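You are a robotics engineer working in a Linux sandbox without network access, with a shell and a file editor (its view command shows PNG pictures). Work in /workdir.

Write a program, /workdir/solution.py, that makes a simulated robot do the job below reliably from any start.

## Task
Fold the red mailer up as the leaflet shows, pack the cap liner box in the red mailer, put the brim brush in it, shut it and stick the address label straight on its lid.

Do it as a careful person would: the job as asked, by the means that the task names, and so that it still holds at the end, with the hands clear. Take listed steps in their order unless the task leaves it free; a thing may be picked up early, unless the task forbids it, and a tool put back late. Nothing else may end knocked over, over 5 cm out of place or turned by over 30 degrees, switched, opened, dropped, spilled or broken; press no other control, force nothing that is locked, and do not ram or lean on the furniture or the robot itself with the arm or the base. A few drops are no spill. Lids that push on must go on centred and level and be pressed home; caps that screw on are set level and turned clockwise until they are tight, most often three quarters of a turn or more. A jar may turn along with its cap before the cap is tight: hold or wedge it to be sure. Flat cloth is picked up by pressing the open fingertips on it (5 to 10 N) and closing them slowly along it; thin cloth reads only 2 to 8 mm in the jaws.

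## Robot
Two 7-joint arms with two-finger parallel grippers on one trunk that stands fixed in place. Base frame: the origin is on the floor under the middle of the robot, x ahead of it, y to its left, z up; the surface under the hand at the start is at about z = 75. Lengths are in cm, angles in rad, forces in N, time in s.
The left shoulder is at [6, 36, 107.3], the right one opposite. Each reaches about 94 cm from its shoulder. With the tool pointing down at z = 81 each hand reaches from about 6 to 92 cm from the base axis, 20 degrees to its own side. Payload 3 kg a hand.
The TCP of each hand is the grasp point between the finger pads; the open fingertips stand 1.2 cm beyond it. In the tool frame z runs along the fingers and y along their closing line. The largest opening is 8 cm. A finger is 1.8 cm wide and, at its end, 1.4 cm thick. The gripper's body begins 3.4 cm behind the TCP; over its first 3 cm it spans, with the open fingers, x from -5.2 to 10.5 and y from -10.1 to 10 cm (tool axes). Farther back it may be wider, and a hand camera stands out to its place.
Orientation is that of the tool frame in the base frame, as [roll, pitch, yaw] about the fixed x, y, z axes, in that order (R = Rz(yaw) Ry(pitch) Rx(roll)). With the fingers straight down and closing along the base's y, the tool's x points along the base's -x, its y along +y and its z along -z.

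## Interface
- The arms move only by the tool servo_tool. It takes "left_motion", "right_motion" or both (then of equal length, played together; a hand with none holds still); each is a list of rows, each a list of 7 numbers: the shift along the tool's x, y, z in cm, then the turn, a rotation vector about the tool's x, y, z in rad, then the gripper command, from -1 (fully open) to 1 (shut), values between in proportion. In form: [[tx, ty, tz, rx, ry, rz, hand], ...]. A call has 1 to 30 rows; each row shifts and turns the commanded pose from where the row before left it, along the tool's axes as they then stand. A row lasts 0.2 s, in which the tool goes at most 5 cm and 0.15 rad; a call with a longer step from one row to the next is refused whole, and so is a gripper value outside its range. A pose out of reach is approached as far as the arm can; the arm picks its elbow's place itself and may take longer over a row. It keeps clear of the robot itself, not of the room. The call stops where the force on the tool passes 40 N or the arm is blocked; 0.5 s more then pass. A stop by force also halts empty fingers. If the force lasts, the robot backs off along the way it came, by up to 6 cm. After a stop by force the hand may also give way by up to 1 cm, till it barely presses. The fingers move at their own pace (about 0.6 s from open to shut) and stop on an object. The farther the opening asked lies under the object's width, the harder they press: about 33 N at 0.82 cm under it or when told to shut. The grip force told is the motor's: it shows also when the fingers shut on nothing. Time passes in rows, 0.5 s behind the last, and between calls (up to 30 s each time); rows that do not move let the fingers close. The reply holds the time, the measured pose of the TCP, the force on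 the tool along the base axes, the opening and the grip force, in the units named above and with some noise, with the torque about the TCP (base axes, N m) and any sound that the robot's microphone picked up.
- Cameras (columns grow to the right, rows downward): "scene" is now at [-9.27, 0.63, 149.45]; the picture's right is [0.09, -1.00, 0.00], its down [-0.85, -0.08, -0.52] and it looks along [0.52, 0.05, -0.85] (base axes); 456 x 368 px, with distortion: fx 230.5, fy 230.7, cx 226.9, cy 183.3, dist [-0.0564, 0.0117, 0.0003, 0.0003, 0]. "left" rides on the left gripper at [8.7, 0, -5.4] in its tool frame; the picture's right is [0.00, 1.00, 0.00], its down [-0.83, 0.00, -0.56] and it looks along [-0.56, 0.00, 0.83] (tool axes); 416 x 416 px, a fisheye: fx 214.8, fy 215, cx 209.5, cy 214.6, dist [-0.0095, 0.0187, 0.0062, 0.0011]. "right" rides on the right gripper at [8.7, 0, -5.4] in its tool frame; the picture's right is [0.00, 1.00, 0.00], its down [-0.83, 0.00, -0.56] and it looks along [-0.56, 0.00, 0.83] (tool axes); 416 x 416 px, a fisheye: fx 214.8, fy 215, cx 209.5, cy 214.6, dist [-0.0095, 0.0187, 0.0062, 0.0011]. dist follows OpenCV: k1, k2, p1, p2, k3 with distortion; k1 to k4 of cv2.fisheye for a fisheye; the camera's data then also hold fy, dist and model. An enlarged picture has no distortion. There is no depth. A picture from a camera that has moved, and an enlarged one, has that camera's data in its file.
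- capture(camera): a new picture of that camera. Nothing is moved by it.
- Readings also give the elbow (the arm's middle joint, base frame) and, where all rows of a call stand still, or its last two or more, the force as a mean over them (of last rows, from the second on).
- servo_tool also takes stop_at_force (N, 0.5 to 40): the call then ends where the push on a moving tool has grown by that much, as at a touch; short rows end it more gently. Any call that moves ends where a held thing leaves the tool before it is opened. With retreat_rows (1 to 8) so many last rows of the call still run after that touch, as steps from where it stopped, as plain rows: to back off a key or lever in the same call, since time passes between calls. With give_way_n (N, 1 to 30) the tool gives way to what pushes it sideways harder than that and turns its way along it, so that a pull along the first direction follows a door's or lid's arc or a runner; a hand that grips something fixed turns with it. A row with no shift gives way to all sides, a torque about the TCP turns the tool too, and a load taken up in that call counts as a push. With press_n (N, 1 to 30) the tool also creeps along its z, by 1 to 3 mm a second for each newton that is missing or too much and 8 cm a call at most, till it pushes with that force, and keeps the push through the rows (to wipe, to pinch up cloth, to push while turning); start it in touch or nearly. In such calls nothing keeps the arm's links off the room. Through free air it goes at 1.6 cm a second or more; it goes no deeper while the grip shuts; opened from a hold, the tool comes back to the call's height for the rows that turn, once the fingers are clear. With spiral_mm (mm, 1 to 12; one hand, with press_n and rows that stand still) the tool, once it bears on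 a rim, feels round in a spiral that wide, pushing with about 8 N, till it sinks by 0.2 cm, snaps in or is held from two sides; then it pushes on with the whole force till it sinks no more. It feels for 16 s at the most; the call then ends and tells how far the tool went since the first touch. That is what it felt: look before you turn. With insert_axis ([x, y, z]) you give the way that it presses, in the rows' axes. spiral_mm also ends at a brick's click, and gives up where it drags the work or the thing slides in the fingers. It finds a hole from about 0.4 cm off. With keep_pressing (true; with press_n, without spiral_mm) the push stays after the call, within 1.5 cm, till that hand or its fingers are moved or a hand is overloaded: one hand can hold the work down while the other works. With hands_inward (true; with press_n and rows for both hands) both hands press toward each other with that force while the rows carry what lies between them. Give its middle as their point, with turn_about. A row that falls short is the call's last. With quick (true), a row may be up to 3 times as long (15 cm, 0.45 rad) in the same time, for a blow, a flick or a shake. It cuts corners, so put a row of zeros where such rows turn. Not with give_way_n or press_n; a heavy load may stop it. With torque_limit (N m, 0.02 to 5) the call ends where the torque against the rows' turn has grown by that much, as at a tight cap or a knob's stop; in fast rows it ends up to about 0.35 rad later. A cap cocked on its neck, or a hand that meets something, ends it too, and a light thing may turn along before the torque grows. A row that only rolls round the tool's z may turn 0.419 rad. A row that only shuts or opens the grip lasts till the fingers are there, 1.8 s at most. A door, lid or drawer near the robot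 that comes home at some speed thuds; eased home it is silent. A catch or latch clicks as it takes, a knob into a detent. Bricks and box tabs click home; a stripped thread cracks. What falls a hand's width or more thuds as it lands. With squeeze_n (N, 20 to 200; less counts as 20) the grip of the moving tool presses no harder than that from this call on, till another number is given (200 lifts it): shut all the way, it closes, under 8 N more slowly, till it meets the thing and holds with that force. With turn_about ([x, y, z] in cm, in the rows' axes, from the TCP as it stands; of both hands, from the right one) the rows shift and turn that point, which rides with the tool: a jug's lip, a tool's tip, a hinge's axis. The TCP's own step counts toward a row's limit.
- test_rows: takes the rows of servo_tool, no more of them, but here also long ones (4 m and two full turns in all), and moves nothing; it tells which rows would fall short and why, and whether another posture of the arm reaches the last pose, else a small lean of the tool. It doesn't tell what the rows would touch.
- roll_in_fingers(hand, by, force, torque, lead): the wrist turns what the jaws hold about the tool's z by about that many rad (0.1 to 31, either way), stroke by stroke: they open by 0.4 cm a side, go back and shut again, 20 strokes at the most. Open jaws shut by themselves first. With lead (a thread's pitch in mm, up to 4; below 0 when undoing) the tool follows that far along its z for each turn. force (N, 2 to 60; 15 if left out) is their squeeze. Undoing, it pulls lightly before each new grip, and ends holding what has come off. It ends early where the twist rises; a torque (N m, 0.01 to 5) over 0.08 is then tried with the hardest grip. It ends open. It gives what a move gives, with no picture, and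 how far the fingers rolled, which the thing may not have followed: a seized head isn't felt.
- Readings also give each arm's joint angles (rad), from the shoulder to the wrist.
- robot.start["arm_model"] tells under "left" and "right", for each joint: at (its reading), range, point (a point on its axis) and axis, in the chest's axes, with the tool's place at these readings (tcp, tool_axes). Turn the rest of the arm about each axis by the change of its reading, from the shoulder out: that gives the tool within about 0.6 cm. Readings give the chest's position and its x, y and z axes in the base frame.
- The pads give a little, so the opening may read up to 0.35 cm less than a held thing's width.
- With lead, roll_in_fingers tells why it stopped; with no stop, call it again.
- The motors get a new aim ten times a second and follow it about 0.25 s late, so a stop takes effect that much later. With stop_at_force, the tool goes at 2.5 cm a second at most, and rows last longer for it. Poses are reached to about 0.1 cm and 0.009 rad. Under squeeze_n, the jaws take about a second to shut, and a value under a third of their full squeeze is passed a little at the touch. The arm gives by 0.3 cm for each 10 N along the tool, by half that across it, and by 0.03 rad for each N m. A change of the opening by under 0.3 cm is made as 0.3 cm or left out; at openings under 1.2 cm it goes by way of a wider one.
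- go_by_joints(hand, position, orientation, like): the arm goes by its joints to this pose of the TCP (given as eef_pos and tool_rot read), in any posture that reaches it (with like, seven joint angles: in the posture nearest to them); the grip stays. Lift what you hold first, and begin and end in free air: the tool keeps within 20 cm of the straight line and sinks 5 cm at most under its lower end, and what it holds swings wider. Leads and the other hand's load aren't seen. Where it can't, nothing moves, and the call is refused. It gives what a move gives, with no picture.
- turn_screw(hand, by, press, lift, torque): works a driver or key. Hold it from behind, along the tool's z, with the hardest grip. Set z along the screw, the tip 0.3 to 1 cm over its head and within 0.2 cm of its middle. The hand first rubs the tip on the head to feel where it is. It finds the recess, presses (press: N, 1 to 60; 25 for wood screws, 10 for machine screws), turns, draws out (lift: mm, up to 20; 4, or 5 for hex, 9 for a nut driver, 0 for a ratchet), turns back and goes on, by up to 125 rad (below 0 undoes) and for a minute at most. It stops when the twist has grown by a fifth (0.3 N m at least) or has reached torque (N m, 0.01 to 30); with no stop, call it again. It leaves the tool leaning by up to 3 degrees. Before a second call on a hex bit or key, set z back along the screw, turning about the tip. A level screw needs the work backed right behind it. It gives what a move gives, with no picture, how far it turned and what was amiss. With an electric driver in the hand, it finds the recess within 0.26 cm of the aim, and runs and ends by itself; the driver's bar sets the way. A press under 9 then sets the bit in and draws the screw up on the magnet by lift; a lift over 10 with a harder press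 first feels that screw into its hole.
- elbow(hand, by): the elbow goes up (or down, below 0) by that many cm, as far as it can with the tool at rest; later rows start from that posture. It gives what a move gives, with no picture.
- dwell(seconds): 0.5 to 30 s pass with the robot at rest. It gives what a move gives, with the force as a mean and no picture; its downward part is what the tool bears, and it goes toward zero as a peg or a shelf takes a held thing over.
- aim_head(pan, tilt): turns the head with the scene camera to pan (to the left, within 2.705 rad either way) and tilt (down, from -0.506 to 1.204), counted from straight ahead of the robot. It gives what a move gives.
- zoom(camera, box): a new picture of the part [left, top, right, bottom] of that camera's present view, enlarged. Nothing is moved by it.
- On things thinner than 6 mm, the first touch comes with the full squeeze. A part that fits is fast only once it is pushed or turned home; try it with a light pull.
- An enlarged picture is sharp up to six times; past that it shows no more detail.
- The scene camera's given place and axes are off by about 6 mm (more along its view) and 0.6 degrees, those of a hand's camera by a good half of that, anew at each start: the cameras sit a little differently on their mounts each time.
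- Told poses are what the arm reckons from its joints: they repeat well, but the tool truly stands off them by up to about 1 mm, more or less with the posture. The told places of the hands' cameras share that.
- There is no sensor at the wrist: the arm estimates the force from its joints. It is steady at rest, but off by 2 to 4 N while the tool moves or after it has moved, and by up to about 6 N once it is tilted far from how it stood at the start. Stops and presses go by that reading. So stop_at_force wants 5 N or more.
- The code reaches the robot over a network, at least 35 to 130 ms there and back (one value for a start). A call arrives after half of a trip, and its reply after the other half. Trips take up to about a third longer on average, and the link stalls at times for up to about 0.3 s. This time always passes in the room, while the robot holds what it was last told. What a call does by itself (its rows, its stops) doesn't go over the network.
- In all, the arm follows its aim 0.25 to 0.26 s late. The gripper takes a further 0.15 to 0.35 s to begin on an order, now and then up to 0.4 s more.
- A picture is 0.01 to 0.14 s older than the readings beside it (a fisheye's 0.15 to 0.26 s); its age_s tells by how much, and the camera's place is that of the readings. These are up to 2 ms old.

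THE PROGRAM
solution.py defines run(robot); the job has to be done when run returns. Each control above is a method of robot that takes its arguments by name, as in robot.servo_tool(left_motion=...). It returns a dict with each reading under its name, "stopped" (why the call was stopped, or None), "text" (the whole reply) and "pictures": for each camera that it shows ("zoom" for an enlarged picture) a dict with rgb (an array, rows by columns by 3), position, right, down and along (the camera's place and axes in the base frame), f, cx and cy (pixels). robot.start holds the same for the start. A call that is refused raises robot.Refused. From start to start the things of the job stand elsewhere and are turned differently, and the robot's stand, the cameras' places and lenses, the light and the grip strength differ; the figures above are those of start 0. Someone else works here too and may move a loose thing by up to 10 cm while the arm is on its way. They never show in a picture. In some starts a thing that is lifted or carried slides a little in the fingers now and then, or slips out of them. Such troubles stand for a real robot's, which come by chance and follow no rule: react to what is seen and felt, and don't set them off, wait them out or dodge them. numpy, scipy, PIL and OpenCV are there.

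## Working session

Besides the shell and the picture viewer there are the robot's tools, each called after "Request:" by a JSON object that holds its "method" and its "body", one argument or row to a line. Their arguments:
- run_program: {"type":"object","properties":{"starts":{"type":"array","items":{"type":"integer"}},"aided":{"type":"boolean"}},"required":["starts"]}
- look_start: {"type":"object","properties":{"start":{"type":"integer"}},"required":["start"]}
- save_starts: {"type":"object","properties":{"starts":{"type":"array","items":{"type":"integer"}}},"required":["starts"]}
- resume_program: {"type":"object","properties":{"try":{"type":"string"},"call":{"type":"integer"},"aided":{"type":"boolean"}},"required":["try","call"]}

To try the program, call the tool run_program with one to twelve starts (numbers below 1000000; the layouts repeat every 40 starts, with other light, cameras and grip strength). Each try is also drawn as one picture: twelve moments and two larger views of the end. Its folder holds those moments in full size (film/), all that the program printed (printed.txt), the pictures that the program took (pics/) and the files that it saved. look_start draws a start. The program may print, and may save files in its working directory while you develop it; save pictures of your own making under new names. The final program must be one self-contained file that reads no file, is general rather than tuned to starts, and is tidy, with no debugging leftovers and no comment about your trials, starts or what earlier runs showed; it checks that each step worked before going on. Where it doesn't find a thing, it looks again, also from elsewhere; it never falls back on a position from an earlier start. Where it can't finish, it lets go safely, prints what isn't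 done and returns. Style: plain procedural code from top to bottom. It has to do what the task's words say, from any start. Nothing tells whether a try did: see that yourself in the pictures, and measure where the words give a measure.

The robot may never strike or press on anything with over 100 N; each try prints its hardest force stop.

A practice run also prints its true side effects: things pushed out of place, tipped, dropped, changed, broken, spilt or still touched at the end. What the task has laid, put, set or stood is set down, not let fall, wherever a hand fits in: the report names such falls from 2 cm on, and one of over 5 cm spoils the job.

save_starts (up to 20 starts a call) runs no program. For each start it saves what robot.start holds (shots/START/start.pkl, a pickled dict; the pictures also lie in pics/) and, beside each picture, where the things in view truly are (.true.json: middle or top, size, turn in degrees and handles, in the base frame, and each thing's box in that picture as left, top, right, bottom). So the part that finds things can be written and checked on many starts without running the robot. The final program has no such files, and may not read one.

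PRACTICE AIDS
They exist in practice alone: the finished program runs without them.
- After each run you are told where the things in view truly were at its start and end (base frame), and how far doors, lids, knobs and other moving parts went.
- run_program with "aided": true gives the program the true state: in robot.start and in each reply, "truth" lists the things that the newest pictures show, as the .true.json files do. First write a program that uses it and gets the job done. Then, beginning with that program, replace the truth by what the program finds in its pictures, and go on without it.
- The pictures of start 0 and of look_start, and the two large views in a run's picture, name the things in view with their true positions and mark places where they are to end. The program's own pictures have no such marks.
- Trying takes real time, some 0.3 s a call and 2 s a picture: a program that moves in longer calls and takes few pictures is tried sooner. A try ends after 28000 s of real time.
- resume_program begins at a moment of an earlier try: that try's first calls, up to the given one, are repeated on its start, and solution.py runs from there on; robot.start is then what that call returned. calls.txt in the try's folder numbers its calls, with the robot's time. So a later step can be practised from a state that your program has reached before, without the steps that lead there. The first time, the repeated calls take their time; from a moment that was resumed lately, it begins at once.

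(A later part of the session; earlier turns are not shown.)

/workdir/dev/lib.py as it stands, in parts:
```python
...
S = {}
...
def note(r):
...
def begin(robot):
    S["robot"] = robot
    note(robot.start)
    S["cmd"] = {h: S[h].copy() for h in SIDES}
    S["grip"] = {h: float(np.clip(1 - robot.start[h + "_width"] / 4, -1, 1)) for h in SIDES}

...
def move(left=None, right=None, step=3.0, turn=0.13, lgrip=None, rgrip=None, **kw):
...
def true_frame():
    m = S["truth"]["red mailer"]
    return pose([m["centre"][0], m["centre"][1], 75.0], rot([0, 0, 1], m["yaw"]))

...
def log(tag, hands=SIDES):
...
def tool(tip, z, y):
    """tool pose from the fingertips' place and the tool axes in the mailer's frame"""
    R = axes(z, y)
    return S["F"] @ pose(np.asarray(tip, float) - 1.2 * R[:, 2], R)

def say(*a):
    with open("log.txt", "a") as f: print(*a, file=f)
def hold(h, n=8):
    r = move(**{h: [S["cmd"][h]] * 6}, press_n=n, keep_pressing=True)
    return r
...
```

Request:
{"method": "run_program", "body": {
  "starts": [12],
  "aided": true
}}

```text
start 12: the program ran to its end; ended at 37 s after 25 calls; force stops 0; side effects: parcel back is still touched; picture: runs/007_start12/film.png
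truly, at the start (base frame, cm): red mailer middle [54.5, 14.4, 75.1], turned -91.0 degrees; cap liner box middle [55.7, -20.3, 76.6], turned -74.0 degrees; red mailer inside top [54.9, 14.4, 75.3], turned -91.0 degrees; brim brush middle [48.5, -22.3, 76.7], turned -74.0 degrees; address label middle [66.3, -17.4, 83.3], turned -74.0 degrees; label feeder middle [70.2, -16.3, 79.5], turned -74.0 degrees; parcel board middle [61.0, -18.8, 75.4], turned -74.0 degrees; red mailer left front ear middle [46.9, 24.7, 75.1], turned to -0.0 degrees (shut 90.0, open 0.0); red mailer front wall middle [46.6, 14.6, 75.1], turned to 0.0 degrees (shut 90.0, open 0.0); cap brush middle [70.9, -42.8, 76.6], turned -62.0 degrees; red mailer left outer wall middle [54.8, 25.8, 75.1], turned to -0.0 degrees (shut 90.0, open 0.0); red mailer left wall top middle [54.8, 29.2, 75.1], turned to -0.0 degrees (shut 90.0, open 0.0); red mailer left inner wall middle [54.9, 32.5, 75.1], turned to -0.0 degrees (shut 90.0, open 0.0); red mailer left back ear middle [62.5, 24.4, 75.1], turned to 0.0 degrees (shut 90.0, open 0.0); red mailer right front ear middle [46.5, 4.4, 75.1], turned to -0.0 degrees (shut 90.0, open 0.0); red mailer back wall middle [62.5, 14.2, 75.1], turned to -0.0 degrees (shut 90.0, open 0.0)
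truly, at the end (base frame, cm): red mailer middle [54.7, 14.7, 75.2], turned -91.0 degrees; cap liner box middle [55.7, -20.3, 76.6], turned -74.0 degrees; red mailer inside top [55.1, 14.7, 75.3], turned -91.0 degrees; brim brush middle [48.5, -22.3, 76.7], turned -74.0 degrees; address label middle [66.3, -17.4, 83.3], turned -74.0 degrees; red mailer right back ear middle [62.2, 4.4, 75.2], turned to 0.0 degrees (shut 90.0, open 0.0); red mailer back wall middle [62.6, 14.6, 75.1], turned to 0.0 degrees (shut 90.0, open 0.0); red mailer front wall middle [46.7, 14.9, 75.2], turned to -0.0 degrees (shut 90.0, open 0.0); red mailer right outer wall middle [54.4, 3.3, 75.2], turned to 0.0 degrees (shut 90.0, open 0.0); red mailer left front ear middle [47.1, 25.0, 75.2], turned to -0.0 degrees (shut 90.0, open 0.0); red mailer right wall top middle [54.3, 0.0, 75.2], turned to -0.0 degrees (shut 90.0, open 0.0); red mailer right lid wing middle [70.2, 5.0, 75.2], turned to 0.0 degrees (shut 90.0, open 0.0); red mailer lid middle [70.4, 14.4, 75.1], turned to 0.0 degrees (shut 90.0, open 0.0); red mailer right inner wall middle [54.2, -3.3, 75.2], turned to -0.0 degrees (shut 90.0, open 0.0); red mailer right front ear middle [46.6, 4.8, 75.2], turned to -0.0 degrees (shut 90.0, open 0.0); red mailer left back ear middle [62.7, 24.7, 75.2], turned to 0.0 degrees (shut 90.0, open 0.0)
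truly, parts that move: red mailer left front ear turns from 90 (shut) to 0 (open) degrees: -0 at the start, -0 to -0 on the way, -0 at the end; red mailer front wall turns from 90 (shut) to 0 (open) degrees: 0 at the start, 0 to 0 on the way, -0 at the end; red mailer left outer wall turns from 90 (shut) to 0 (open) degrees: -0 at the start, -0 to -0 on the way, 0 at the end; red mailer left wall top turns from 90 (shut) to 0 (open) degrees: -0 at the start, -0 to -0 on the way, -0 at the end; red mailer left inner wall turns from 90 (shut) to 0 (open) degrees: -0 at the start, -0 to -0 on the way, -0 at the end; red mailer left back ear turns from 90 (shut) to 0 (open) degrees: 0 at the start, 0 to 0 on the way, 0 at the end; red mailer right front ear turns from 90 (shut) to 0 (open) degrees: -0 at the start, -0 to -0 on the way, -0 at the end; red mailer back wall turns from 90 (shut) to 0 (open) degrees: -0 at the start, -0 to -0 on the way, 0 at the end
```

```bash
cd /workdir; ./last
```

```text
/workdir/runs/007_start12
[up] t=3.9 L tip[-4.04, -13.06, 8.05] f[-0.0, 0.7, 0.6] w0.0 R tip[4.96, 4.99, 7.97] f[1.8, 0.4, -2.3] w0.0 @[54.5, 14.4, 75.1] -91.0 t0 
[low] t=5.1 L tip[-4.05, -13.05, 0.99] f[1.2, 0.8, 0.7] w0.0 R tip[4.93, 4.96, 1.19] f[1.8, 1.5, -1.1] w0.0 @[54.5, 14.4, 75.1] -91.0 t0 
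[hold] t=6.8 L tip[-4.02, -13.09, 1.04] f[1.0, 0.8, 1.0] w0.0 R tip[4.58, 5.0, 0.72] f[6.5, -0.9, 10.7] w0.0 @[54.7, 14.7, 75.2] -91.0 t0 
[low] t=7.6 L tip[-4.04, -12.37, 0.15] f[1.3, 0.3, 1.1] w0.0 R tip[4.57, 5.0, 0.72] f[6.4, -1.3, 11.0] w0.0 @[54.7, 14.7, 75.2] -91.0 t0 
[y-12] t=8.4 L tip[-3.99, -12.07, 0.11] f[0.7, -0.1, 0.7] w0.0 @[54.7, 14.7, 75.2] -91.0 t0 
[y-11.9] t=9.2 L tip[-3.99, -11.96, 0.11] f[1.3, -0.1, 0.7] w0.0 @[54.7, 14.7, 75.2] -91.0 t0 
[y-11.8] t=10.0 L tip[-3.98, -11.86, 0.13] f[-0.1, 0.6, 0.6] w0.0 @[54.7, 14.7, 75.2] -91.0 t0 
[y-11.7] t=10.8 L tip[-4.04, -11.77, 0.13] f[0.2, 0.0, 0.4] w0.0 @[54.7, 14.7, 75.2] -91.0 t0 
   shot a: @[54.7, 14.7, 75.2] -91.0 t0 
[arc] t=11.7 L tip[-4.03, -11.7, 0.67] f[0.6, -0.3, 0.3] w0.0 @[54.7, 14.7, 75.2] -91.0 t0 
[arc] t=12.5 L tip[-4.02, -11.68, 1.17] f[1.0, 0.8, 0.4] w0.0 @[54.7, 14.7, 75.2] -91.0 t0 
[arc] t=13.2 L tip[-3.97, -11.57, 1.65] f[-0.6, 1.1, -0.2] w0.0 @[54.7, 14.7, 75.2] -91.0 t0 
[arc] t=15.2 L tip[-4.06, -9.61, 4.67] f[0.3, 0.7, -0.4] w0.0 @[54.7, 14.7, 75.2] -91.0 t0 
   shot b: @[54.7, 14.7, 75.2] -91.0 t0 
[rel] t=16.7 L tip[-4.04, -13.06, 4.68] f[0.8, 0.5, 0.1] w0.0 R tip[4.55, 4.99, 0.72] f[5.2, -2.1, 10.9] w0.0 @[54.7, 14.7, 75.2] -91.0 t0 
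[90] t=18.9 L tip[-4.03, -5.99, 4.65] f[0.4, 1.2, -0.5] w0.0 R tip[4.55, 4.99, 0.71] f[4.5, -1.8, 10.9] w0.0 @[54.7, 14.7, 75.2] -91.0 t0 
   shot c: @[54.7, 14.7, 75.2] -91.0 t0 
[rel] t=21.2 L tip[-4.0, -13.06, 4.7] f[-0.4, 0.9, 0.4] w0.0 R tip[4.54, 5.0, 0.71] f[4.8, -2.0, 11.1] w0.0 @[54.7, 14.7, 75.2] -91.0 t0 
[dwell] t=31.8 L tip[-4.02, -13.06, 4.7] f[-0.6, 0.7, 0.4] w0.0 R tip[4.53, 4.99, 0.72] f[4.0, 0.3, 10.7] w0.0 @[54.7, 14.7, 75.2] -91.0 t0 
   shot d: @[54.7, 14.7, 75.2] -91.0 t0 
[120] t=34.6 L tip[-4.04, -4.11, 3.02] f[0.5, 0.4, -1.2] w0.0 R tip[4.53, 4.99, 0.72] f[4.2, -0.1, 11.1] w0.0 @[54.7, 14.7, 75.2] -91.0 t0 
   shot e: @[54.7, 14.7, 75.2] -91.0 t0 
[rel] t=37.1 L tip[-4.02, -13.05, 3.09] f[0.2, 0.5, 0.5] w0.0 R tip[4.53, 4.99, 0.72] f[3.7, 1.1, 9.7] w0.0 @[54.7, 14.7, 75.2] -91.0 t0 
   shot f: @[54.7, 14.7, 75.2] -91.0 t0 
03:19:33
```

View /workdir/shots.jpg

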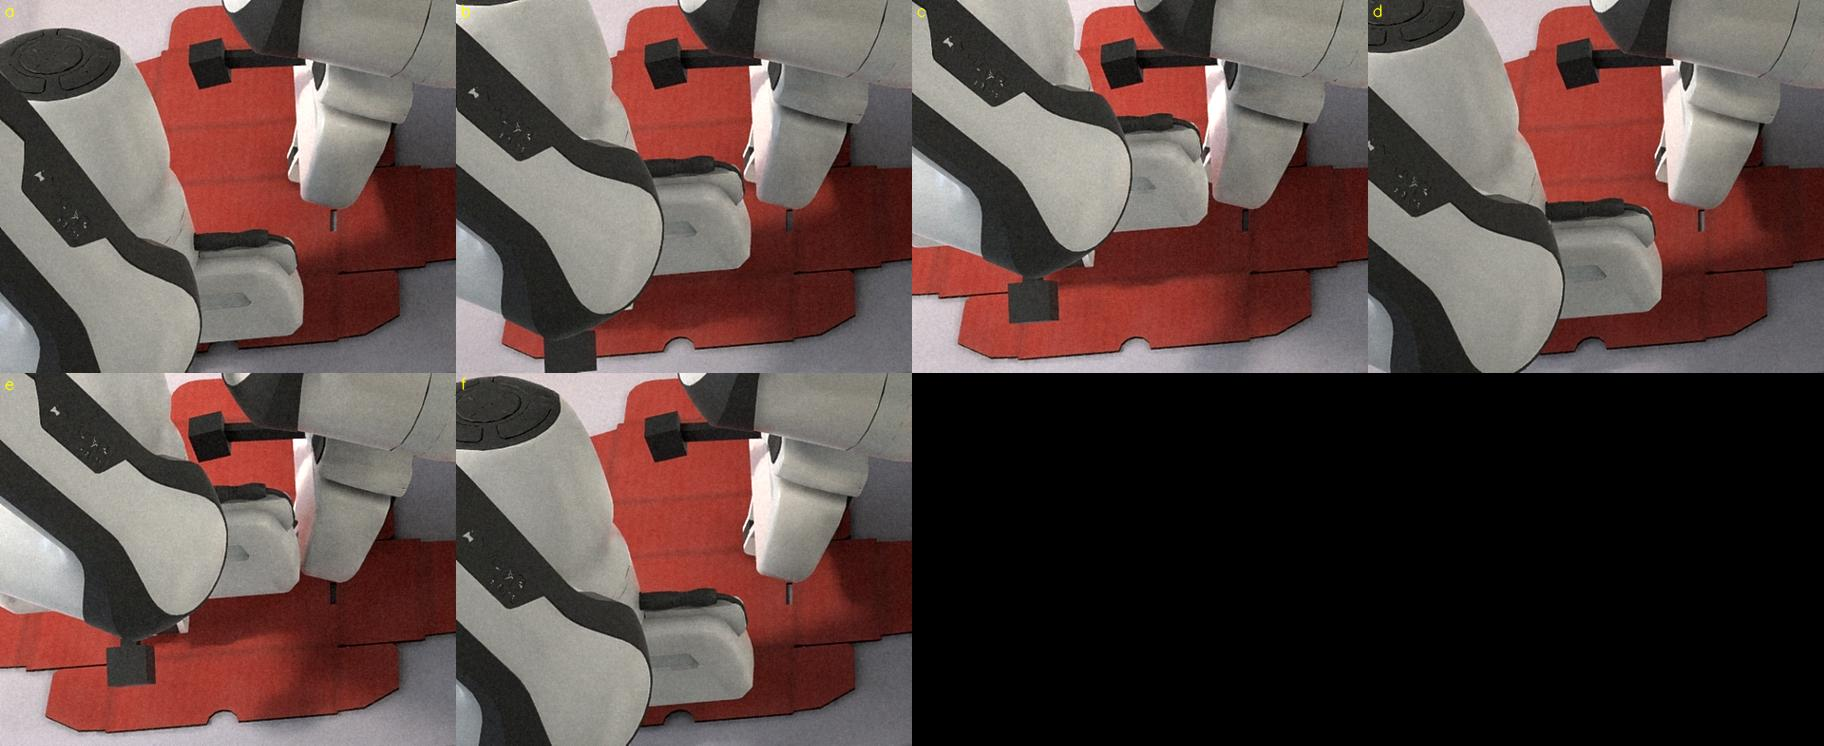

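```bash
cd /workdir/dev; cat > e3.py <<'E'
def run(robot):
    begin(robot)
    S['F']=true_frame()
    R=lambda z: tool([5,5,z],[-0.5,-0.2,-1],[0,1,0])
    L=lambda y,z: tool([-4,y,z],[0.,0,-1],[-1,0,0])
    t0=time.time()
    move(left=[L(-13,8),L(-13,1)], right=[R(8),R(1.2)],lgrip=0,rgrip=0); log('low')
    move(right=R(0.3),stop_at_force=8); log('touch')
    hold('right',15); log('hold')
    S['F']=true_frame()
    move(left=L(-12.3,0.0)); log('low')
    for y in (-11.9,-11.8,-11.7,-11.6):
        move(left=L(y,0.0)); log(f'y{y}',['left'])
    way=[L(-4.9-0.65-6.0*np.cos(a),0.0+6.0*np.sin(a)) for a in np.radians(np.arange(5,51,5))]
    for w in way[:3]:
        move(left=w); log('arc',['left'])
    move(left=way[3:]); log('arc',['left'])
    move(left=L(-13,4.6),step=2); log('rel',['left'])
    move(left=[L(-13,2),L(-4.9-1.05,2)],step=1.5); log('90')
    move(left=L(-13,2),step=1.5); log('rel',['left'])
    note(robot.dwell(seconds=3)); log('dwell',['left'])
    move(left=[L(-13,4),L(-4,4)],step=1.5); log('120')
    move(left=L(-13,4),step=1.5); log('rel',['left'])
    move(left=[L(-13,3),L(-2.5,3)],step=1.5); log('140')
    move(left=L(-13,3),step=1.5); log('rel',['left'])
    say(time.time()-t0)
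E
./mk e3.py
```

```text
(no output)
```

Request:
{"method": "run_program", "body": {
  "starts": [12],
  "aided": true
}}

```text
start 12: the program ran to its end; ended at 32 s after 20 calls; force stops 0; side effects: parcel back is still touched; picture: runs/008_start12/film.png
truly, at the start (base frame, cm): red mailer middle [54.5, 14.4, 75.1], turned -91.0 degrees; cap liner box middle [55.7, -20.3, 76.6], turned -74.0 degrees; red mailer inside top [54.9, 14.4, 75.3], turned -91.0 degrees; brim brush middle [48.5, -22.3, 76.7], turned -74.0 degrees; address label middle [66.3, -17.4, 83.3], turned -74.0 degrees; label feeder middle [70.2, -16.3, 79.5], turned -74.0 degrees; parcel board middle [61.0, -18.8, 75.4], turned -74.0 degrees; red mailer left front ear middle [46.9, 24.7, 75.1], turned to -0.0 degrees (shut 90.0, open 0.0); red mailer front wall middle [46.6, 14.6, 75.1], turned to 0.0 degrees (shut 90.0, open 0.0); cap brush middle [70.9, -42.8, 76.6], turned -62.0 degrees; red mailer left outer wall middle [54.8, 25.8, 75.1], turned to -0.0 degrees (shut 90.0, open 0.0); red mailer left wall top middle [54.8, 29.2, 75.1], turned to -0.0 degrees (shut 90.0, open 0.0); red mailer left inner wall middle [54.9, 32.5, 75.1], turned to -0.0 degrees (shut 90.0, open 0.0); red mailer left back ear middle [62.5, 24.4, 75.1], turned to 0.0 degrees (shut 90.0, open 0.0); red mailer right front ear middle [46.5, 4.4, 75.1], turned to -0.0 degrees (shut 90.0, open 0.0); red mailer back wall middle [62.5, 14.2, 75.1], turned to -0.0 degrees (shut 90.0, open 0.0)
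truly, at the end (base frame, cm): red mailer middle [54.8, 14.9, 75.2], turned -92.0 degrees; cap liner box middle [55.7, -20.3, 76.6], turned -74.0 degrees; red mailer inside top [55.2, 14.9, 75.3], turned -92.0 degrees; brim brush middle [48.5, -22.3, 76.7], turned -74.0 degrees; address label middle [66.3, -17.4, 83.3], turned -74.0 degrees; red mailer right back ear middle [62.3, 4.5, 75.2], turned to 0.0 degrees (shut 90.0, open 0.0); red mailer back wall middle [62.8, 14.6, 75.1], turned to 0.0 degrees (shut 90.0, open 0.0); red mailer front wall middle [46.9, 15.2, 75.2], turned to 0.5 degrees (shut 90.0, open 0.0); red mailer right outer wall middle [54.4, 3.5, 75.2], turned to 0.5 degrees (shut 90.0, open 0.0); red mailer left front ear middle [47.4, 25.3, 75.2], turned to 0.0 degrees (shut 90.0, open 0.0); red mailer right wall top middle [54.3, 0.1, 75.2], turned to -0.0 degrees (shut 90.0, open 0.0); red mailer right lid wing middle [70.2, 4.9, 75.2], turned to 0.0 degrees (shut 90.0, open 0.0); red mailer lid middle [70.6, 14.3, 75.2], turned to 0.0 degrees (shut 90.0, open 0.0); red mailer right inner wall middle [54.2, -3.2, 75.2], turned to -0.0 degrees (shut 90.0, open 0.0); red mailer right front ear middle [46.7, 5.0, 75.2], turned to 0.0 degrees (shut 90.0, open 0.0); red mailer left back ear middle [63.0, 24.7, 75.2], turned to 0.0 degrees (shut 90.0, open 0.0)
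truly, parts that move: red mailer left front ear turns from 90 (shut) to 0 (open) degrees: -0 at the start, -0 to -0 on the way, 0 at the end; red mailer front wall turns from 90 (shut) to 0 (open) degrees: 0 at the start, 0 to 0.5 on the way, 0.5 at the end; red mailer left outer wall turns from 90 (shut) to 0 (open) degrees: -0 at the start, -0 to 0.3 on the way, 0.3 at the end; red mailer left wall top turns from 90 (shut) to 0 (open) degrees: -0 at the start, -0 to -0 on the way, -0 at the end; red mailer left inner wall turns from 90 (shut) to 0 (open) degrees: -0 at the start, -0 to -0 on the way, -0 at the end; red mailer left back ear turns from 90 (shut) to 0 (open) degrees: 0 at the start, 0 to 0 on the way, 0 at the end; red mailer right front ear turns from 90 (shut) to 0 (open) degrees: -0 at the start, -0 to -0 on the way, 0 at the end; red mailer back wall turns from 90 (shut) to 0 (open) degrees: -0 at the start, -0 to 1.7 on the way, 0 at the end
```

```bash
cd /workdir; ./last; python3 -c "
import mujoco; print(mujoco.__version__)"; for g in osmesa egl; do MUJOCO_GL=$g python3 -c "
import mujoco
m=mujoco.MjModel.from_xml_string('<mujoco><worldbody><light/><geom size=\"1\"/></worldbody></mujoco>'); d=mujoco.MjData(m); r=mujoco.Renderer(m); r.update_scene(d); print(r.render().shape)" 2>&1 | tail -1; done
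```

```text
/workdir/runs/008_start12
[low] t=4.4 L tip[-4.05, -13.09, 1.04] f[0.7, 0.8, 0.3] w0.0 R tip[4.92, 4.97, 1.24] f[0.1, -0.3, -1.3] w0.0 @[54.5, 14.4, 75.1] -91.0 t0 
  stopped: stopped in row 1 (right hand): the force on the tool changed by as much as was asked; the commanded pose now lies on the row's line, as far along as the tool got
[touch] t=5.6 L tip[-4.08, -13.08, 1.08] f[0.3, 0.5, -0.3] w0.0 R tip[4.96, 5.05, 0.84] f[2.9, 0.4, 1.8] w0.0 @[54.6, 14.4, 75.2] -91.0 t0 
[hold] t=7.4 L tip[-4.06, -13.1, 1.09] f[0.4, 0.5, -0.3] w0.0 R tip[4.7, 5.12, 0.7] f[7.2, -0.9, 12.4] w0.0 @[54.7, 14.7, 75.2] -91.0 t0 
[low] t=8.2 L tip[-4.05, -12.42, 0.08] f[0.4, -0.2, 0.7] w0.0 R tip[4.99, 4.93, 0.69] f[7.5, -2.0, 14.8] w0.0 @[54.7, 14.7, 75.2] -91.0 t0 
[y-11.9] t=8.9 L tip[-4.09, -11.98, 0.11] f[0.7, 1.3, 0.8] w0.0 @[54.7, 14.7, 75.2] -91.0 t0 
[y-11.8] t=9.7 L tip[-4.11, -11.92, 0.11] f[1.3, 2.0, 0.9] w0.0 @[54.7, 14.7, 75.2] -91.0 t0 
[y-11.7] t=10.5 L tip[-4.07, -11.88, 0.05] f[0.0, -0.3, 0.5] w0.0 @[54.7, 14.7, 75.2] -91.0 t0 
[y-11.6] t=11.3 L tip[-4.09, -11.8, 0.06] f[-1.4, -2.0, 0.4] w0.0 @[54.7, 14.8, 75.2] -92.0 t0 
[arc] t=12.3 L tip[-4.11, -11.74, 0.54] f[-0.3, -3.6, 0.2] w0.0 @[54.8, 14.8, 75.3] -92.0 t2 B=2
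[arc] t=13.1 L tip[-4.08, -11.51, 1.07] f[-0.1, 1.2, -0.3] w0.0 @[54.8, 14.8, 75.2] -92.0 t0 F=0 Ro=1
[arc] t=13.9 L tip[-4.03, -11.48, 1.64] f[0.7, 0.7, -0.2] w0.0 @[54.8, 14.8, 75.2] -92.0 t0 F=0 Ro=1
[arc] t=15.9 L tip[-4.05, -9.5, 4.65] f[-0.2, 0.3, 0.2] w0.0 @[54.8, 14.8, 75.2] -92.0 t0 F=0 Ro=1
[rel] t=16.9 L tip[-4.02, -13.1, 4.6] f[1.3, 0.6, 1.0] w0.0 @[54.8, 14.8, 75.2] -92.0 t0 F=0 Ro=1
[90] t=18.8 L tip[-4.13, -6.06, 2.07] f[0.3, 0.6, 0.5] w0.0 R tip[4.91, 4.99, 0.7] f[5.8, 1.5, 14.2] w0.0 @[54.8, 14.8, 75.2] -92.0 t0 F=0 Ro=1
[rel] t=20.4 L tip[-4.09, -13.1, 2.07] f[0.8, 1.0, 1.1] w0.0 @[54.8, 14.9, 75.2] -92.0 t0 F=0 Ro=0
[dwell] t=24.0 L tip[-4.08, -13.13, 2.08] f[0.9, 0.9, 1.1] w0.0 @[54.8, 14.9, 75.2] -92.0 t0 F=0 Ro=0
[120] t=26.1 L tip[-4.08, -4.11, 4.06] f[0.5, 0.3, 0.6] w0.0 R tip[4.89, 4.98, 0.7] f[6.1, 1.2, 14.4] w0.0 @[54.8, 14.9, 75.2] -92.0 t0 F=0 Ro=0
[rel] t=27.9 L tip[-4.07, -13.13, 4.07] f[0.1, 0.8, 0.9] w0.0 @[54.8, 14.9, 75.2] -92.0 t0 F=0 Ro=0
[140] t=30.1 L tip[-4.08, -2.66, 3.0] f[0.6, 0.0, 1.0] w0.0 R tip[4.88, 5.0, 0.71] f[5.5, 1.9, 13.9] w0.0 @[54.8, 14.9, 75.2] -92.0 t0 F=0 Ro=0
[rel] t=32.1 L tip[-4.05, -13.08, 3.06] f[0.4, -0.2, 0.3] w0.0 @[54.8, 14.9, 75.2] -92.0 t0 F=0 Ro=0
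58.107985734939575
03:21:54
3.10.0
AttributeError: 'NoneType' object has no attribute 'glGetError'
AttributeError: 'NoneType' object has no attribute 'eglQueryString'
```

```bash
cd /workdir/dev; cat >> lib.py <<'E'
def low(R):
    """how far the shut fingers' lowest corner lies below the middle of their tips (R: tool axes, z up)"""
    return 0.75 * abs(R[2, 0]) + 1.35 * abs(R[2, 1])
E
cat > e3.py <<'E'
def run(robot):
    begin(robot)
    S['F']=true_frame()
    R=lambda z: tool([5,1,z],[-0.6,-0.2,-1],[0,1,0])
    L=lambda y,z: tool([-4,y,z],[0.,0,-1],[-1,0,0])
    t0=time.time()
    move(left=[L(-13,8),L(-13,1)], right=[R(8),R(1.2)],lgrip=0,rgrip=0); log('low')
    move(left=L(-12.3,0.0),right=R(0.5)); log('hold')
    for y in (-11.8,-11.7,-11.6):
        move(left=L(y,0.0)); log(f'y{y}',['left'])
    way=[L(-4.9-0.6-6.0*np.cos(a),0.0+6.0*np.sin(a)) for a in np.radians(np.arange(5,51,5))]
    for w in way[:3]:
        move(left=w); log('arc',['left'])
    move(left=way[3:]); log('arc',['left'])
    move(left=L(-13,4.6),step=2); log('rel',['left'])
    if S['truth']['red mailer front wall']['now']<5: return
    move(left=[L(-13,1.5),L(-9,1.5),L(-4.9-1.05,4)],step=1.5); log('90')
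    move(left=L(-13,4),step=1.5); log('rel',['left'])
    note(robot.dwell(seconds=3)); log('dwell',['left'])
    move(left=[L(-13,3),L(-6,3),L(-4,4)],step=1.5); log('120')
    move(left=L(-13,4),step=1.5); log('rel',['left'])
    move(left=[L(-13,3),L(-2.5,3)],step=1.5); log('140')
    move(left=L(-13,3),step=1.5); log('rel',['left'])
    say(time.time()-t0)
E
./mk e3.py
```

```text
(no output)
```

Request:
{"method": "run_program", "body": {
  "starts": [12],
  "aided": true
}}

```text
start 12: the program ran to its end; ended at 13 s after 10 calls; force stops 0; side effects: parcel is still touched; picture: runs/009_start12/film.png
truly, at the start (base frame, cm): red mailer middle [54.5, 14.4, 75.1], turned -91.0 degrees; cap liner box middle [55.7, -20.3, 76.6], turned -74.0 degrees; red mailer inside top [54.9, 14.4, 75.3], turned -91.0 degrees; brim brush middle [48.5, -22.3, 76.7], turned -74.0 degrees; address label middle [66.3, -17.4, 83.3], turned -74.0 degrees; label feeder middle [70.2, -16.3, 79.5], turned -74.0 degrees; parcel board middle [61.0, -18.8, 75.4], turned -74.0 degrees; red mailer left front ear middle [46.9, 24.7, 75.1], turned to -0.0 degrees (shut 90.0, open 0.0); red mailer front wall middle [46.6, 14.6, 75.1], turned to 0.0 degrees (shut 90.0, open 0.0); cap brush middle [70.9, -42.8, 76.6], turned -62.0 degrees; red mailer left outer wall middle [54.8, 25.8, 75.1], turned to -0.0 degrees (shut 90.0, open 0.0); red mailer left wall top middle [54.8, 29.2, 75.1], turned to -0.0 degrees (shut 90.0, open 0.0); red mailer left inner wall middle [54.9, 32.5, 75.1], turned to -0.0 degrees (shut 90.0, open 0.0); red mailer left back ear middle [62.5, 24.4, 75.1], turned to 0.0 degrees (shut 90.0, open 0.0); red mailer right front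 ear middle [46.5, 4.4, 75.1], turned to -0.0 degrees (shut 90.0, open 0.0); red mailer back wall middle [62.5, 14.2, 75.1], turned to -0.0 degrees (shut 90.0, open 0.0)
truly, at the end (base frame, cm): red mailer middle [54.7, 14.4, 75.1], turned -92.0 degrees; cap liner box middle [55.7, -20.3, 76.6], turned -74.0 degrees; red mailer inside top [55.1, 14.4, 75.3], turned -92.0 degrees; brim brush middle [48.5, -22.3, 76.7], turned -74.0 degrees; address label middle [66.3, -17.4, 83.3], turned -74.0 degrees; red mailer right outer wall middle [54.3, 3.1, 75.2], turned to 0.0 degrees (shut 90.0, open 0.0); red mailer right back ear middle [62.2, 4.0, 75.2], turned to 0.0 degrees (shut 90.0, open 0.0); red mailer front wall middle [46.8, 14.7, 75.2], turned to 1.3 degrees (shut 90.0, open 0.0); red mailer back wall middle [62.7, 14.2, 75.2], turned to 0.0 degrees (shut 90.0, open 0.0); red mailer right wall top middle [54.2, -0.3, 75.2], turned to -0.0 degrees (shut 90.0, open 0.0); red mailer left front ear middle [47.3, 24.8, 75.2], turned to 0.0 degrees (shut 90.0, open 0.0); red mailer right front ear middle [46.6, 4.6, 75.2], turned to 0.0 degrees (shut 90.0, open 0.0); red mailer right inner wall middle [54.1, -3.6, 75.2], turned to -0.0 degrees (shut 90.0, open 0.0); red mailer right lid wing middle [70.1, 4.5, 75.2], turned to 0.0 degrees (shut 90.0, open 0.0); red mailer lid middle [70.5, 13.9, 75.2], turned to 0.0 degrees (shut 90.0, open 0.0); red mailer left outer wall middle [55.1, 25.8, 75.1], turned to -0.0 degrees (shut 90.0, open 0.0)
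truly, parts that move: red mailer left front ear turns from 90 (shut) to 0 (open) degrees: -0 at the start, -0 to -0 on the way, 0 at the end; red mailer front wall turns from 90 (shut) to 0 (open) degrees: 0 at the start, 0 to 1.3 on the way, 1.3 at the end; red mailer left outer wall turns from 90 (shut) to 0 (open) degrees: -0 at the start, -0 to -0 on the way, -0 at the end; red mailer left wall top turns from 90 (shut) to 0 (open) degrees: -0 at the start, -0 to -0 on the way, -0 at the end; red mailer left inner wall turns from 90 (shut) to 0 (open) degrees: -0 at the start, -0 to -0 on the way, -0 at the end; red mailer left back ear turns from 90 (shut) to 0 (open) degrees: 0 at the start, 0 to 0 on the way, 0 at the end; red mailer right front ear turns from 90 (shut) to 0 (open) degrees: -0 at the start, -0 to -0 on the way, 0 at the end; red mailer back wall turns from 90 (shut) to 0 (open) degrees: -0 at the start, -0 to -0 on the way, 0 at the end
```

```bash
cd /workdir; ./last
```

```text
/workdir/runs/009_start12
[low] t=4.4 L tip[-3.99, -13.11, 1.01] f[0.3, -0.1, 0.2] w0.0 R tip[4.89, 0.98, 1.21] f[0.8, -0.6, -0.1] w0.0 @[54.5, 14.4, 75.1] -91.0 t0 
[hold] t=5.2 L tip[-4.03, -12.36, 0.04] f[0.9, 0.8, 0.4] w0.0 R tip[4.95, 0.99, 0.81] f[5.3, -1.5, 6.7] w0.0 @[54.5, 14.4, 75.1] -91.0 t0 
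[y-11.8] t=6.0 L tip[-3.96, -11.89, 0.05] f[0.8, -0.4, 0.5] w0.0 @[54.5, 14.4, 75.1] -91.0 t0 
[y-11.7] t=6.7 L tip[-3.96, -11.83, 0.07] f[1.7, -0.6, -0.2] w0.0 @[54.6, 14.4, 75.1] -91.0 t0 
[y-11.6] t=7.5 L tip[-4.01, -11.75, 0.07] f[1.1, -1.8, 0.1] w0.0 @[54.6, 14.4, 75.1] -92.0 t0 
[arc] t=8.3 L tip[-3.95, -11.49, 0.61] f[0.6, -0.4, -0.4] w0.0 @[54.7, 14.4, 75.1] -92.0 t0 F=1
[arc] t=9.1 L tip[-4.06, -11.54, 1.13] f[1.0, 0.3, 1.0] w0.0 @[54.7, 14.4, 75.1] -92.0 t0 F=1
[arc] t=9.8 L tip[-4.01, -11.35, 1.6] f[0.4, 0.9, 0.3] w0.0 @[54.7, 14.4, 75.1] -92.0 t0 F=1
[arc] t=11.8 L tip[-4.01, -9.36, 4.7] f[0.3, -0.2, 0.7] w0.0 @[54.7, 14.4, 75.1] -92.0 t0 F=1
[rel] t=12.8 L tip[-4.06, -13.08, 4.66] f[0.5, -0.2, -0.2] w0.0 @[54.7, 14.4, 75.1] -92.0 t0 F=1
03:23:46
```

```bash
cd /workdir/dev; cat > e3.py <<'E'
def run(robot):
    begin(robot)
    S['F']=true_frame()
    R=lambda z: tool([0,3,z],[0,-0.5,-1],[-1,0,0])
    L=lambda y,z: tool([-2.6,y,z],[0.,0.0,-1],[-1,0,0])
    t0=time.time()
    move(left=[L(-13,8),L(-13,1)], right=[R(8),R(1.2)],lgrip=0,rgrip=8); log('low')
    move(left=L(-12.3,0.0),right=R(0.25)); log('hold')
    for y in (-11.8,-11.7,-11.6):
        move(left=L(y,0.0)); log(f'y{y}',['left'])
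    way=[L(-4.9-0.6-6.0*np.cos(a),0.0+6.0*np.sin(a)) for a in np.radians(np.arange(5,51,5))]
    move(left=way[:3]); log('arc',['left'])
    move(left=way[3:]); log('arc',['left'])
    move(left=L(-13,4.6),step=2); log('rel',['left'])
    if S['truth']['red mailer front wall']['now']<5: return
    move(left=[L(-13,1.5),L(-9,1.5),L(-4.9-1.05,4)],step=1.5); log('90')
    move(left=L(-13,4),step=1.5); log('rel',['left'])
    note(robot.dwell(seconds=3)); log('dwell',['left'])
    move(left=[L(-13,3),L(-6,3),L(-4,4)],step=1.5); log('120')
    move(left=L(-13,4),step=1.5); log('rel',['left'])
    move(left=[L(-13,3),L(-2.5,3)],step=1.5); log('140')
    move(left=L(-13,3),step=1.5); log('rel',['left'])
    say(time.time()-t0)
E
./mk e3.py
```

```text
(no output)
```

Request:
{"method": "run_program", "body": {
  "starts": [12],
  "aided": true
}}

```text
start 12: the program ran to its end; ended at 12 s after 8 calls; force stops 0; side effects: parcel is still touched; picture: runs/010_start12/film.png
truly, at the start (base frame, cm): red mailer middle [54.5, 14.4, 75.1], turned -91.0 degrees; cap liner box middle [55.7, -20.3, 76.6], turned -74.0 degrees; red mailer inside top [54.9, 14.4, 75.3], turned -91.0 degrees; brim brush middle [48.5, -22.3, 76.7], turned -74.0 degrees; address label middle [66.3, -17.4, 83.3], turned -74.0 degrees; label feeder middle [70.2, -16.3, 79.5], turned -74.0 degrees; parcel board middle [61.0, -18.8, 75.4], turned -74.0 degrees; red mailer left front ear middle [46.9, 24.7, 75.1], turned to -0.0 degrees (shut 90.0, open 0.0); red mailer front wall middle [46.6, 14.6, 75.1], turned to 0.0 degrees (shut 90.0, open 0.0); cap brush middle [70.9, -42.8, 76.6], turned -62.0 degrees; red mailer left outer wall middle [54.8, 25.8, 75.1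], turned to -0.0 degrees (shut 90.0, open 0.0); red mailer left wall top middle [54.8, 29.2, 75.1], turned to -0.0 degrees (shut 90.0, open 0.0); red mailer left inner wall middle [54.9, 32.5, 75.1], turned to -0.0 degrees (shut 90.0, open 0.0); red mailer left back ear middle [62.5, 24.4, 75.1], turned to 0.0 degrees (shut 90.0, open 0.0); red mailer right front ear middle [46.5, 4.4, 75.1], turned to -0.0 degrees (shut 90.0, open 0.0); red mailer back wall middle [62.5, 14.2, 75.1], turned to -0.0 degrees (shut 90.0, open 0.0)
truly, at the end (base frame, cm): red mailer middle [54.7, 14.5, 75.1], turned -92.0 degrees; cap liner box middle [55.7, -20.3, 76.6], turned -74.0 degrees; red mailer inside top [55.1, 14.5, 75.3], turned -92.0 degrees; brim brush middle [48.5, -22.3, 76.7], turned -74.0 degrees; address label middle [66.3, -17.4, 83.3], turned -74.0 degrees; red mailer back wall middle [62.7, 14.3, 75.2], turned to 0.0 degrees (shut 90.0, open 0.0); red mailer front wall middle [46.8, 14.7, 75.2], turned to 1.0 degrees (shut 90.0, open 0.0); red mailer left front ear middle [47.2, 24.9, 75.2], turned to 0.0 degrees (shut 90.0, open 0.0); red mailer left back ear middle [62.8, 24.4, 75.2], turned to 0.0 degrees (shut 90.0, open 0.0); red mailer right back ear middle [62.2, 4.1, 75.2], turned to 0.0 degrees (shut 90.0, open 0.0); red mailer left outer wall middle [55.1, 25.9, 75.2], turned to 0.0 degrees (shut 90.0, open 0.0); red mailer right outer wall middle [54.4, 3.1, 75.2], turned to 0.0 degrees (shut 90.0, open 0.0); red mailer lid middle [70.4, 14.0, 75.2], turned to -0.0 degrees (shut 90.0, open 0.0); red mailer right front ear middle [46.6, 4.6, 75.2], turned to 0.0 degrees (shut 90.0, open 0.0); red mailer left wall top middle [55.2, 29.3, 75.2], turned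 to -0.0 degrees (shut 90.0, open 0.0); red mailer right wall top middle [54.3, -0.3, 75.2], turned to -0.0 degrees (shut 90.0, open 0.0)
truly, parts that move: red mailer left front ear turns from 90 (shut) to 0 (open) degrees: -0 at the start, -0 to -0 on the way, 0 at the end; red mailer front wall turns from 90 (shut) to 0 (open) degrees: 0 at the start, 0 to 1 on the way, 1 at the end; red mailer left outer wall turns from 90 (shut) to 0 (open) degrees: -0 at the start, -0 to -0 on the way, 0 at the end; red mailer left wall top turns from 90 (shut) to 0 (open) degrees: -0 at the start, -0 to -0 on the way, -0 at the end; red mailer left inner wall turns from 90 (shut) to 0 (open) degrees: -0 at the start, -0 to -0 on the way, -0 at the end; red mailer left back ear turns from 90 (shut) to 0 (open) degrees: 0 at the start, 0 to 0 on the way, 0 at the end; red mailer right front ear turns from 90 (shut) to 0 (open) degrees: -0 at the start, -0 to -0 on the way, 0 at the end; red mailer back wall turns from 90 (shut) to 0 (open) degrees: -0 at the start, -0 to -0 on the way, 0 at the end
```

```bash
cd /workdir; ./last
```

```text
/workdir/runs/010_start12
[low] t=4.6 L tip[-2.6, -13.11, 1.07] f[0.7, 1.2, 0.6] w0.0 R tip[-0.03, 2.94, 1.35] f[2.6, 1.2, -1.2] w8.0 @[54.5, 14.4, 75.1] -91.0 t0 
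[hold] t=5.3 L tip[-2.65, -12.41, 0.13] f[1.3, 1.1, 1.2] w0.0 R tip[-0.07, 3.03, 0.71] f[2.7, -1.4, 7.3] w8.0 @[54.6, 14.5, 75.1] -91.0 t0 
[y-11.8] t=6.1 L tip[-2.56, -11.9, 0.12] f[1.0, 0.5, 1.4] w0.0 @[54.6, 14.5, 75.1] -91.0 t0 
[y-11.7] t=6.9 L tip[-2.56, -11.81, 0.13] f[1.0, 0.5, 0.7] w0.0 @[54.6, 14.5, 75.1] -91.0 t0 
[y-11.6] t=7.7 L tip[-2.56, -11.78, 0.13] f[0.8, -1.7, 0.7] w0.0 @[54.6, 14.5, 75.1] -91.0 t0 
[arc] t=8.9 L tip[-2.61, -11.39, 1.63] f[0.4, 1.3, 1.3] w0.0 @[54.7, 14.5, 75.1] -92.0 t0 F=1
[arc] t=10.9 L tip[-2.59, -9.49, 4.65] f[-0.5, 1.2, 1.4] w0.0 @[54.7, 14.5, 75.1] -92.0 t0 F=1
[rel] t=11.8 L tip[-2.65, -13.0, 4.68] f[0.7, 0.8, 1.1] w0.0 @[54.7, 14.5, 75.1] -92.0 t0 F=1
03:25:25
```

```bash
cd /workdir/dev; cat > e3.py <<'E'
def ang(n): return S['truth']['red mailer '+n]['now']
def run(robot):
    begin(robot)
    S['F']=true_frame()
    R=lambda z: tool([0,3,z],[0,-0.5,-1],[-1,0,0])
    L=lambda y,z: tool([-2.6,y,z],[0.,0.0,-1],[-1,0,0])
    t0=time.time()
    move(left=[L(-13,8),L(-13,1)], right=[R(8),R(1.2)],lgrip=0,rgrip=8); log('low')
    move(left=L(-12.3,0.0),right=R(-0.1)); log('hold')
    for y in (-11.5,-11.35,-11.2):
        move(left=[L(-12.3,0),L(y,0.0),L(y,0)]); log(f'y{y}')
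        way=[L(y+6.0-6.0*np.cos(a),0.0+6.0*np.sin(a)) for a in np.radians(np.arange(3,51,3))]
        move(left=way[:2]); log('arc')
        move(left=way[2:5]); log('arc')
        if ang('front wall')>5: break
    else: return
    move(left=way[5:]); log('arc',['left'])
    move(left=L(-13,4.6),step=2); log('rel',['left'])
    if S['truth']['red mailer front wall']['now']<5: return
    move(left=[L(-13,1.5),L(-9,1.5),L(-4.9-1.05,4)],step=1.5); log('90')
    move(left=L(-13,4),step=1.5); log('rel',['left'])
    note(robot.dwell(seconds=3)); log('dwell',['left'])
    move(left=[L(-13,3),L(-6,3),L(-4,4)],step=1.5); log('120')
    move(left=L(-13,4),step=1.5); log('rel',['left'])
    move(left=[L(-13,3),L(-2.5,3)],step=1.5); log('140')
    move(left=L(-13,3),step=1.5); log('rel',['left'])
    say(time.time()-t0)
E
./mk e3.py
```

```text
(no output)
```

Request:
{"method": "run_program", "body": {
  "starts": [12],
  "aided": true
}}

```text
start 12: the program ran to its end; ended at 15 s after 11 calls; force stops 0; side effects: parcel is still touched; picture: runs/011_start12/film.png
truly, at the start (base frame, cm): red mailer middle [54.5, 14.4, 75.1], turned -91.0 degrees; cap liner box middle [55.7, -20.3, 76.6], turned -74.0 degrees; red mailer inside top [54.9, 14.4, 75.3], turned -91.0 degrees; brim brush middle [48.5, -22.3, 76.7], turned -74.0 degrees; address label middle [66.3, -17.4, 83.3], turned -74.0 degrees; label feeder middle [70.2, -16.3, 79.5], turned -74.0 degrees; parcel board middle [61.0, -18.8, 75.4], turned -74.0 degrees; red mailer left front ear middle [46.9, 24.7, 75.1], turned to -0.0 degrees (shut 90.0, open 0.0); red mailer front wall middle [46.6, 14.6, 75.1], turned to 0.0 degrees (shut 90.0, open 0.0); cap brush middle [70.9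, -42.8, 76.6], turned -62.0 degrees; red mailer left outer wall middle [54.8, 25.8, 75.1], turned to -0.0 degrees (shut 90.0, open 0.0); red mailer left wall top middle [54.8, 29.2, 75.1], turned to -0.0 degrees (shut 90.0, open 0.0); red mailer left inner wall middle [54.9, 32.5, 75.1], turned to -0.0 degrees (shut 90.0, open 0.0); red mailer left back ear middle [62.5, 24.4, 75.1], turned to 0.0 degrees (shut 90.0, open 0.0); red mailer right front ear middle [46.5, 4.4, 75.1], turned to -0.0 degrees (shut 90.0, open 0.0); red mailer back wall middle [62.5, 14.2, 75.1], turned to -0.0 degrees (shut 90.0, open 0.0)
truly, at the end (base frame, cm): red mailer middle [54.9, 14.5, 75.1], turned -92.0 degrees; cap liner box middle [55.7, -20.3, 76.6], turned -74.0 degrees; red mailer inside top [55.3, 14.5, 75.3], turned -92.0 degrees; brim brush middle [48.5, -22.3, 76.7], turned -74.0 degrees; address label middle [66.3, -17.4, 83.3], turned -74.0 degrees; red mailer back wall middle [62.9, 14.2, 75.2], turned to 0.0 degrees (shut 90.0, open 0.0); red mailer front wall middle [47.0, 14.9, 75.2], turned to 1.3 degrees (shut 90.0, open 0.0); red mailer left front ear middle [47.6, 25.0, 75.2], turned to 0.0 degrees (shut 90.0, open 0.0); red mailer left back ear middle [63.1, 24.3, 75.2], turned to 0.0 degrees (shut 90.0, open 0.0); red mailer right back ear middle [62.3, 4.1, 75.2], turned to 0.0 degrees (shut 90.0, open 0.0); red mailer left outer wall middle [55.4, 25.9, 75.2], turned to 0.0 degrees (shut 90.0, open 0.0); red mailer right outer wall middle [54.5, 3.1, 75.2], turned to 0.0 degrees (shut 90.0, open 0.0); red mailer lid middle [70.7, 13.9, 75.2], turned to -0.0 degrees (shut 90.0, open 0.0); red mailer right front ear middle [46.7, 4.7, 75.2], turned to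 0.0 degrees (shut 90.0, open 0.0); red mailer left wall top middle [55.5, 29.3, 75.2], turned to -0.0 degrees (shut 90.0, open 0.0); red mailer right wall top middle [54.3, -0.2, 75.2], turned to -0.0 degrees (shut 90.0, open 0.0)
truly, parts that move: red mailer left front ear turns from 90 (shut) to 0 (open) degrees: -0 at the start, -0 to -0 on the way, 0 at the end; red mailer front wall turns from 90 (shut) to 0 (open) degrees: 0 at the start, 0 to 1.3 on the way, 1.3 at the end; red mailer left outer wall turns from 90 (shut) to 0 (open) degrees: -0 at the start, -0 to -0 on the way, 0 at the end; red mailer left wall top turns from 90 (shut) to 0 (open) degrees: -0 at the start, -0 to -0 on the way, -0 at the end; red mailer left inner wall turns from 90 (shut) to 0 (open) degrees: -0 at the start, -0 to -0 on the way, -0 at the end; red mailer left back ear turns from 90 (shut) to 0 (open) degrees: 0 at the start, 0 to 0 on the way, 0 at the end; red mailer right front ear turns from 90 (shut) to 0 (open) degrees: -0 at the start, -0 to -0 on the way, 0 at the end; red mailer back wall turns from 90 (shut) to 0 (open) degrees: -0 at the start, -0 to -0 on the way, 0 at the end
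```

```bash
cd /workdir; ./last
```

```text
/workdir/runs/011_start12
[low] t=4.6 L tip[-2.6, -13.11, 1.07] f[0.7, 1.2, 0.6] w0.0 R tip[-0.03, 2.94, 1.35] f[2.6, 1.2, -1.2] w8.0 @[54.5, 14.4, 75.1] -91.0 t0 
[hold] t=5.3 L tip[-2.65, -12.42, 0.12] f[0.7, 0.4, 1.0] w0.0 R tip[-0.11, 3.07, 0.7] f[3.4, -2.1, 12.3] w8.0 @[54.6, 14.5, 75.1] -91.0 t0 
[y-11.5] t=6.5 L tip[-2.65, -11.71, 0.03] f[-1.1, -4.2, 1.3] w0.0 R tip[-0.12, 3.11, 0.7] f[2.2, -0.4, 10.9] w8.0 @[54.7, 14.5, 75.1] -91.0 t0 
[arc] t=7.5 L tip[-2.62, -11.53, 0.65] f[1.2, 0.9, 1.0] w0.0 R tip[-0.13, 3.12, 0.7] f[2.4, -0.5, 10.8] w8.0 @[54.7, 14.5, 75.1] -91.0 t0 F=1
[arc] t=8.7 L tip[-2.59, -11.38, 1.64] f[0.5, 0.7, -0.1] w0.0 R tip[-0.13, 3.12, 0.7] f[2.7, -0.4, 10.9] w8.0 @[54.7, 14.5, 75.1] -91.0 t0 F=1
[y-11.35] t=9.9 L tip[-2.62, -11.58, 0.03] f[0.3, -4.7, 0.9] w0.0 R tip[-0.1, 3.17, 0.7] f[2.7, 1.5, 11.6] w7.98 @[54.8, 14.5, 75.1] -92.0 t0 F=1
[arc] t=10.8 L tip[-2.6, -11.36, 0.68] f[-0.3, 1.1, 1.4] w0.0 R tip[-0.1, 3.18, 0.7] f[2.8, 1.7, 11.8] w7.98 @[54.8, 14.5, 75.1] -92.0 t0 F=1
[arc] t=12.0 L tip[-2.63, -11.21, 1.67] f[1.6, 0.5, 1.1] w0.0 R tip[-0.1, 3.18, 0.7] f[3.0, 1.6, 12.0] w7.98 @[54.8, 14.5, 75.1] -92.0 t0 F=1
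[y-11.2] t=13.2 L tip[-2.63, -11.52, 0.04] f[0.7, -6.8, 1.1] w0.0 R tip[-0.11, 3.21, 0.69] f[2.2, 3.1, 10.8] w7.98 @[54.8, 14.5, 75.1] -92.0 t0 F=1
[arc] t=14.2 L tip[-2.66, -11.3, 0.71] f[0.4, 0.3, 0.0] w0.0 R tip[-0.1, 3.26, 0.69] f[4.7, 3.8, 10.9] w7.98 @[54.9, 14.5, 75.1] -92.0 t0 F=1
[arc] t=15.4 L tip[-2.58, -11.11, 1.61] f[0.1, 0.7, -0.4] w0.0 R tip[-0.1, 3.25, 0.69] f[5.0, 3.5, 11.5] w7.98 @[54.9, 14.5, 75.1] -92.0 t0 F=1
03:27:08
```

```bash
cd /workdir/dev; cat > e3.py <<'E'
def ang(n): return S['truth']['red mailer '+n]['now']
def run(robot):
    begin(robot)
    S['F']=true_frame()
    R=lambda z: tool([0,3.5,z],[0,-0.7,-1],[-1,0,0])
    L=lambda y,z: tool([-2.6,y-5.4,z],[0.,0.0,-1],[0,1,0])
    L2=lambda y,z: tool([-2.6,y-0.9,z],[0.,0.3,-1],[-1,0,0])
    t0=time.time()
    move(left=[L(-12,8),L(-12,1)], right=[R(8),R(1.2)],lgrip=8,rgrip=8); log('low')
    move(left=L(-11.5,0.0),right=R(-0.3)); log('hold')
    for y in (-10.7,-10.5,-10.3):
        move(left=[L(-11.5,0),L(y,0.0),L(y,0)]); log(f'y{y}')
        way=[L(y+6.0-6.0*np.cos(a)+0.3*a,0.0+6.0*np.sin(a)) for a in np.radians(np.arange(3,51,3))]
        move(left=way[:2]); log('arc')
        move(left=way[2:5]); log('arc')
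        if ang('front wall')>5: break
    else: return
    move(left=way[5:]); log('arc',['left'])
    move(left=L(-12,4.6),step=2); log('rel',['left'])
    move(left=[L2(-13,6),L2(-13,1.)],lgrip=0)
    for y,z in ((-5.05,4),(-3.3,4),(-1.5,3.2),(-0.5,2)):
        move(left=[L2(-13,1.),L2(-8,1.5),L2(-6,3),L2(y,z)],step=1.5); log(f'to{y}')
        move(left=L2(-13,z),step=2); log('rel',['left'])
    note(robot.dwell(seconds=5)); log('dwell',['left'])
    say(time.time()-t0)
E
./mk e3.py
```

```text
(no output)
```

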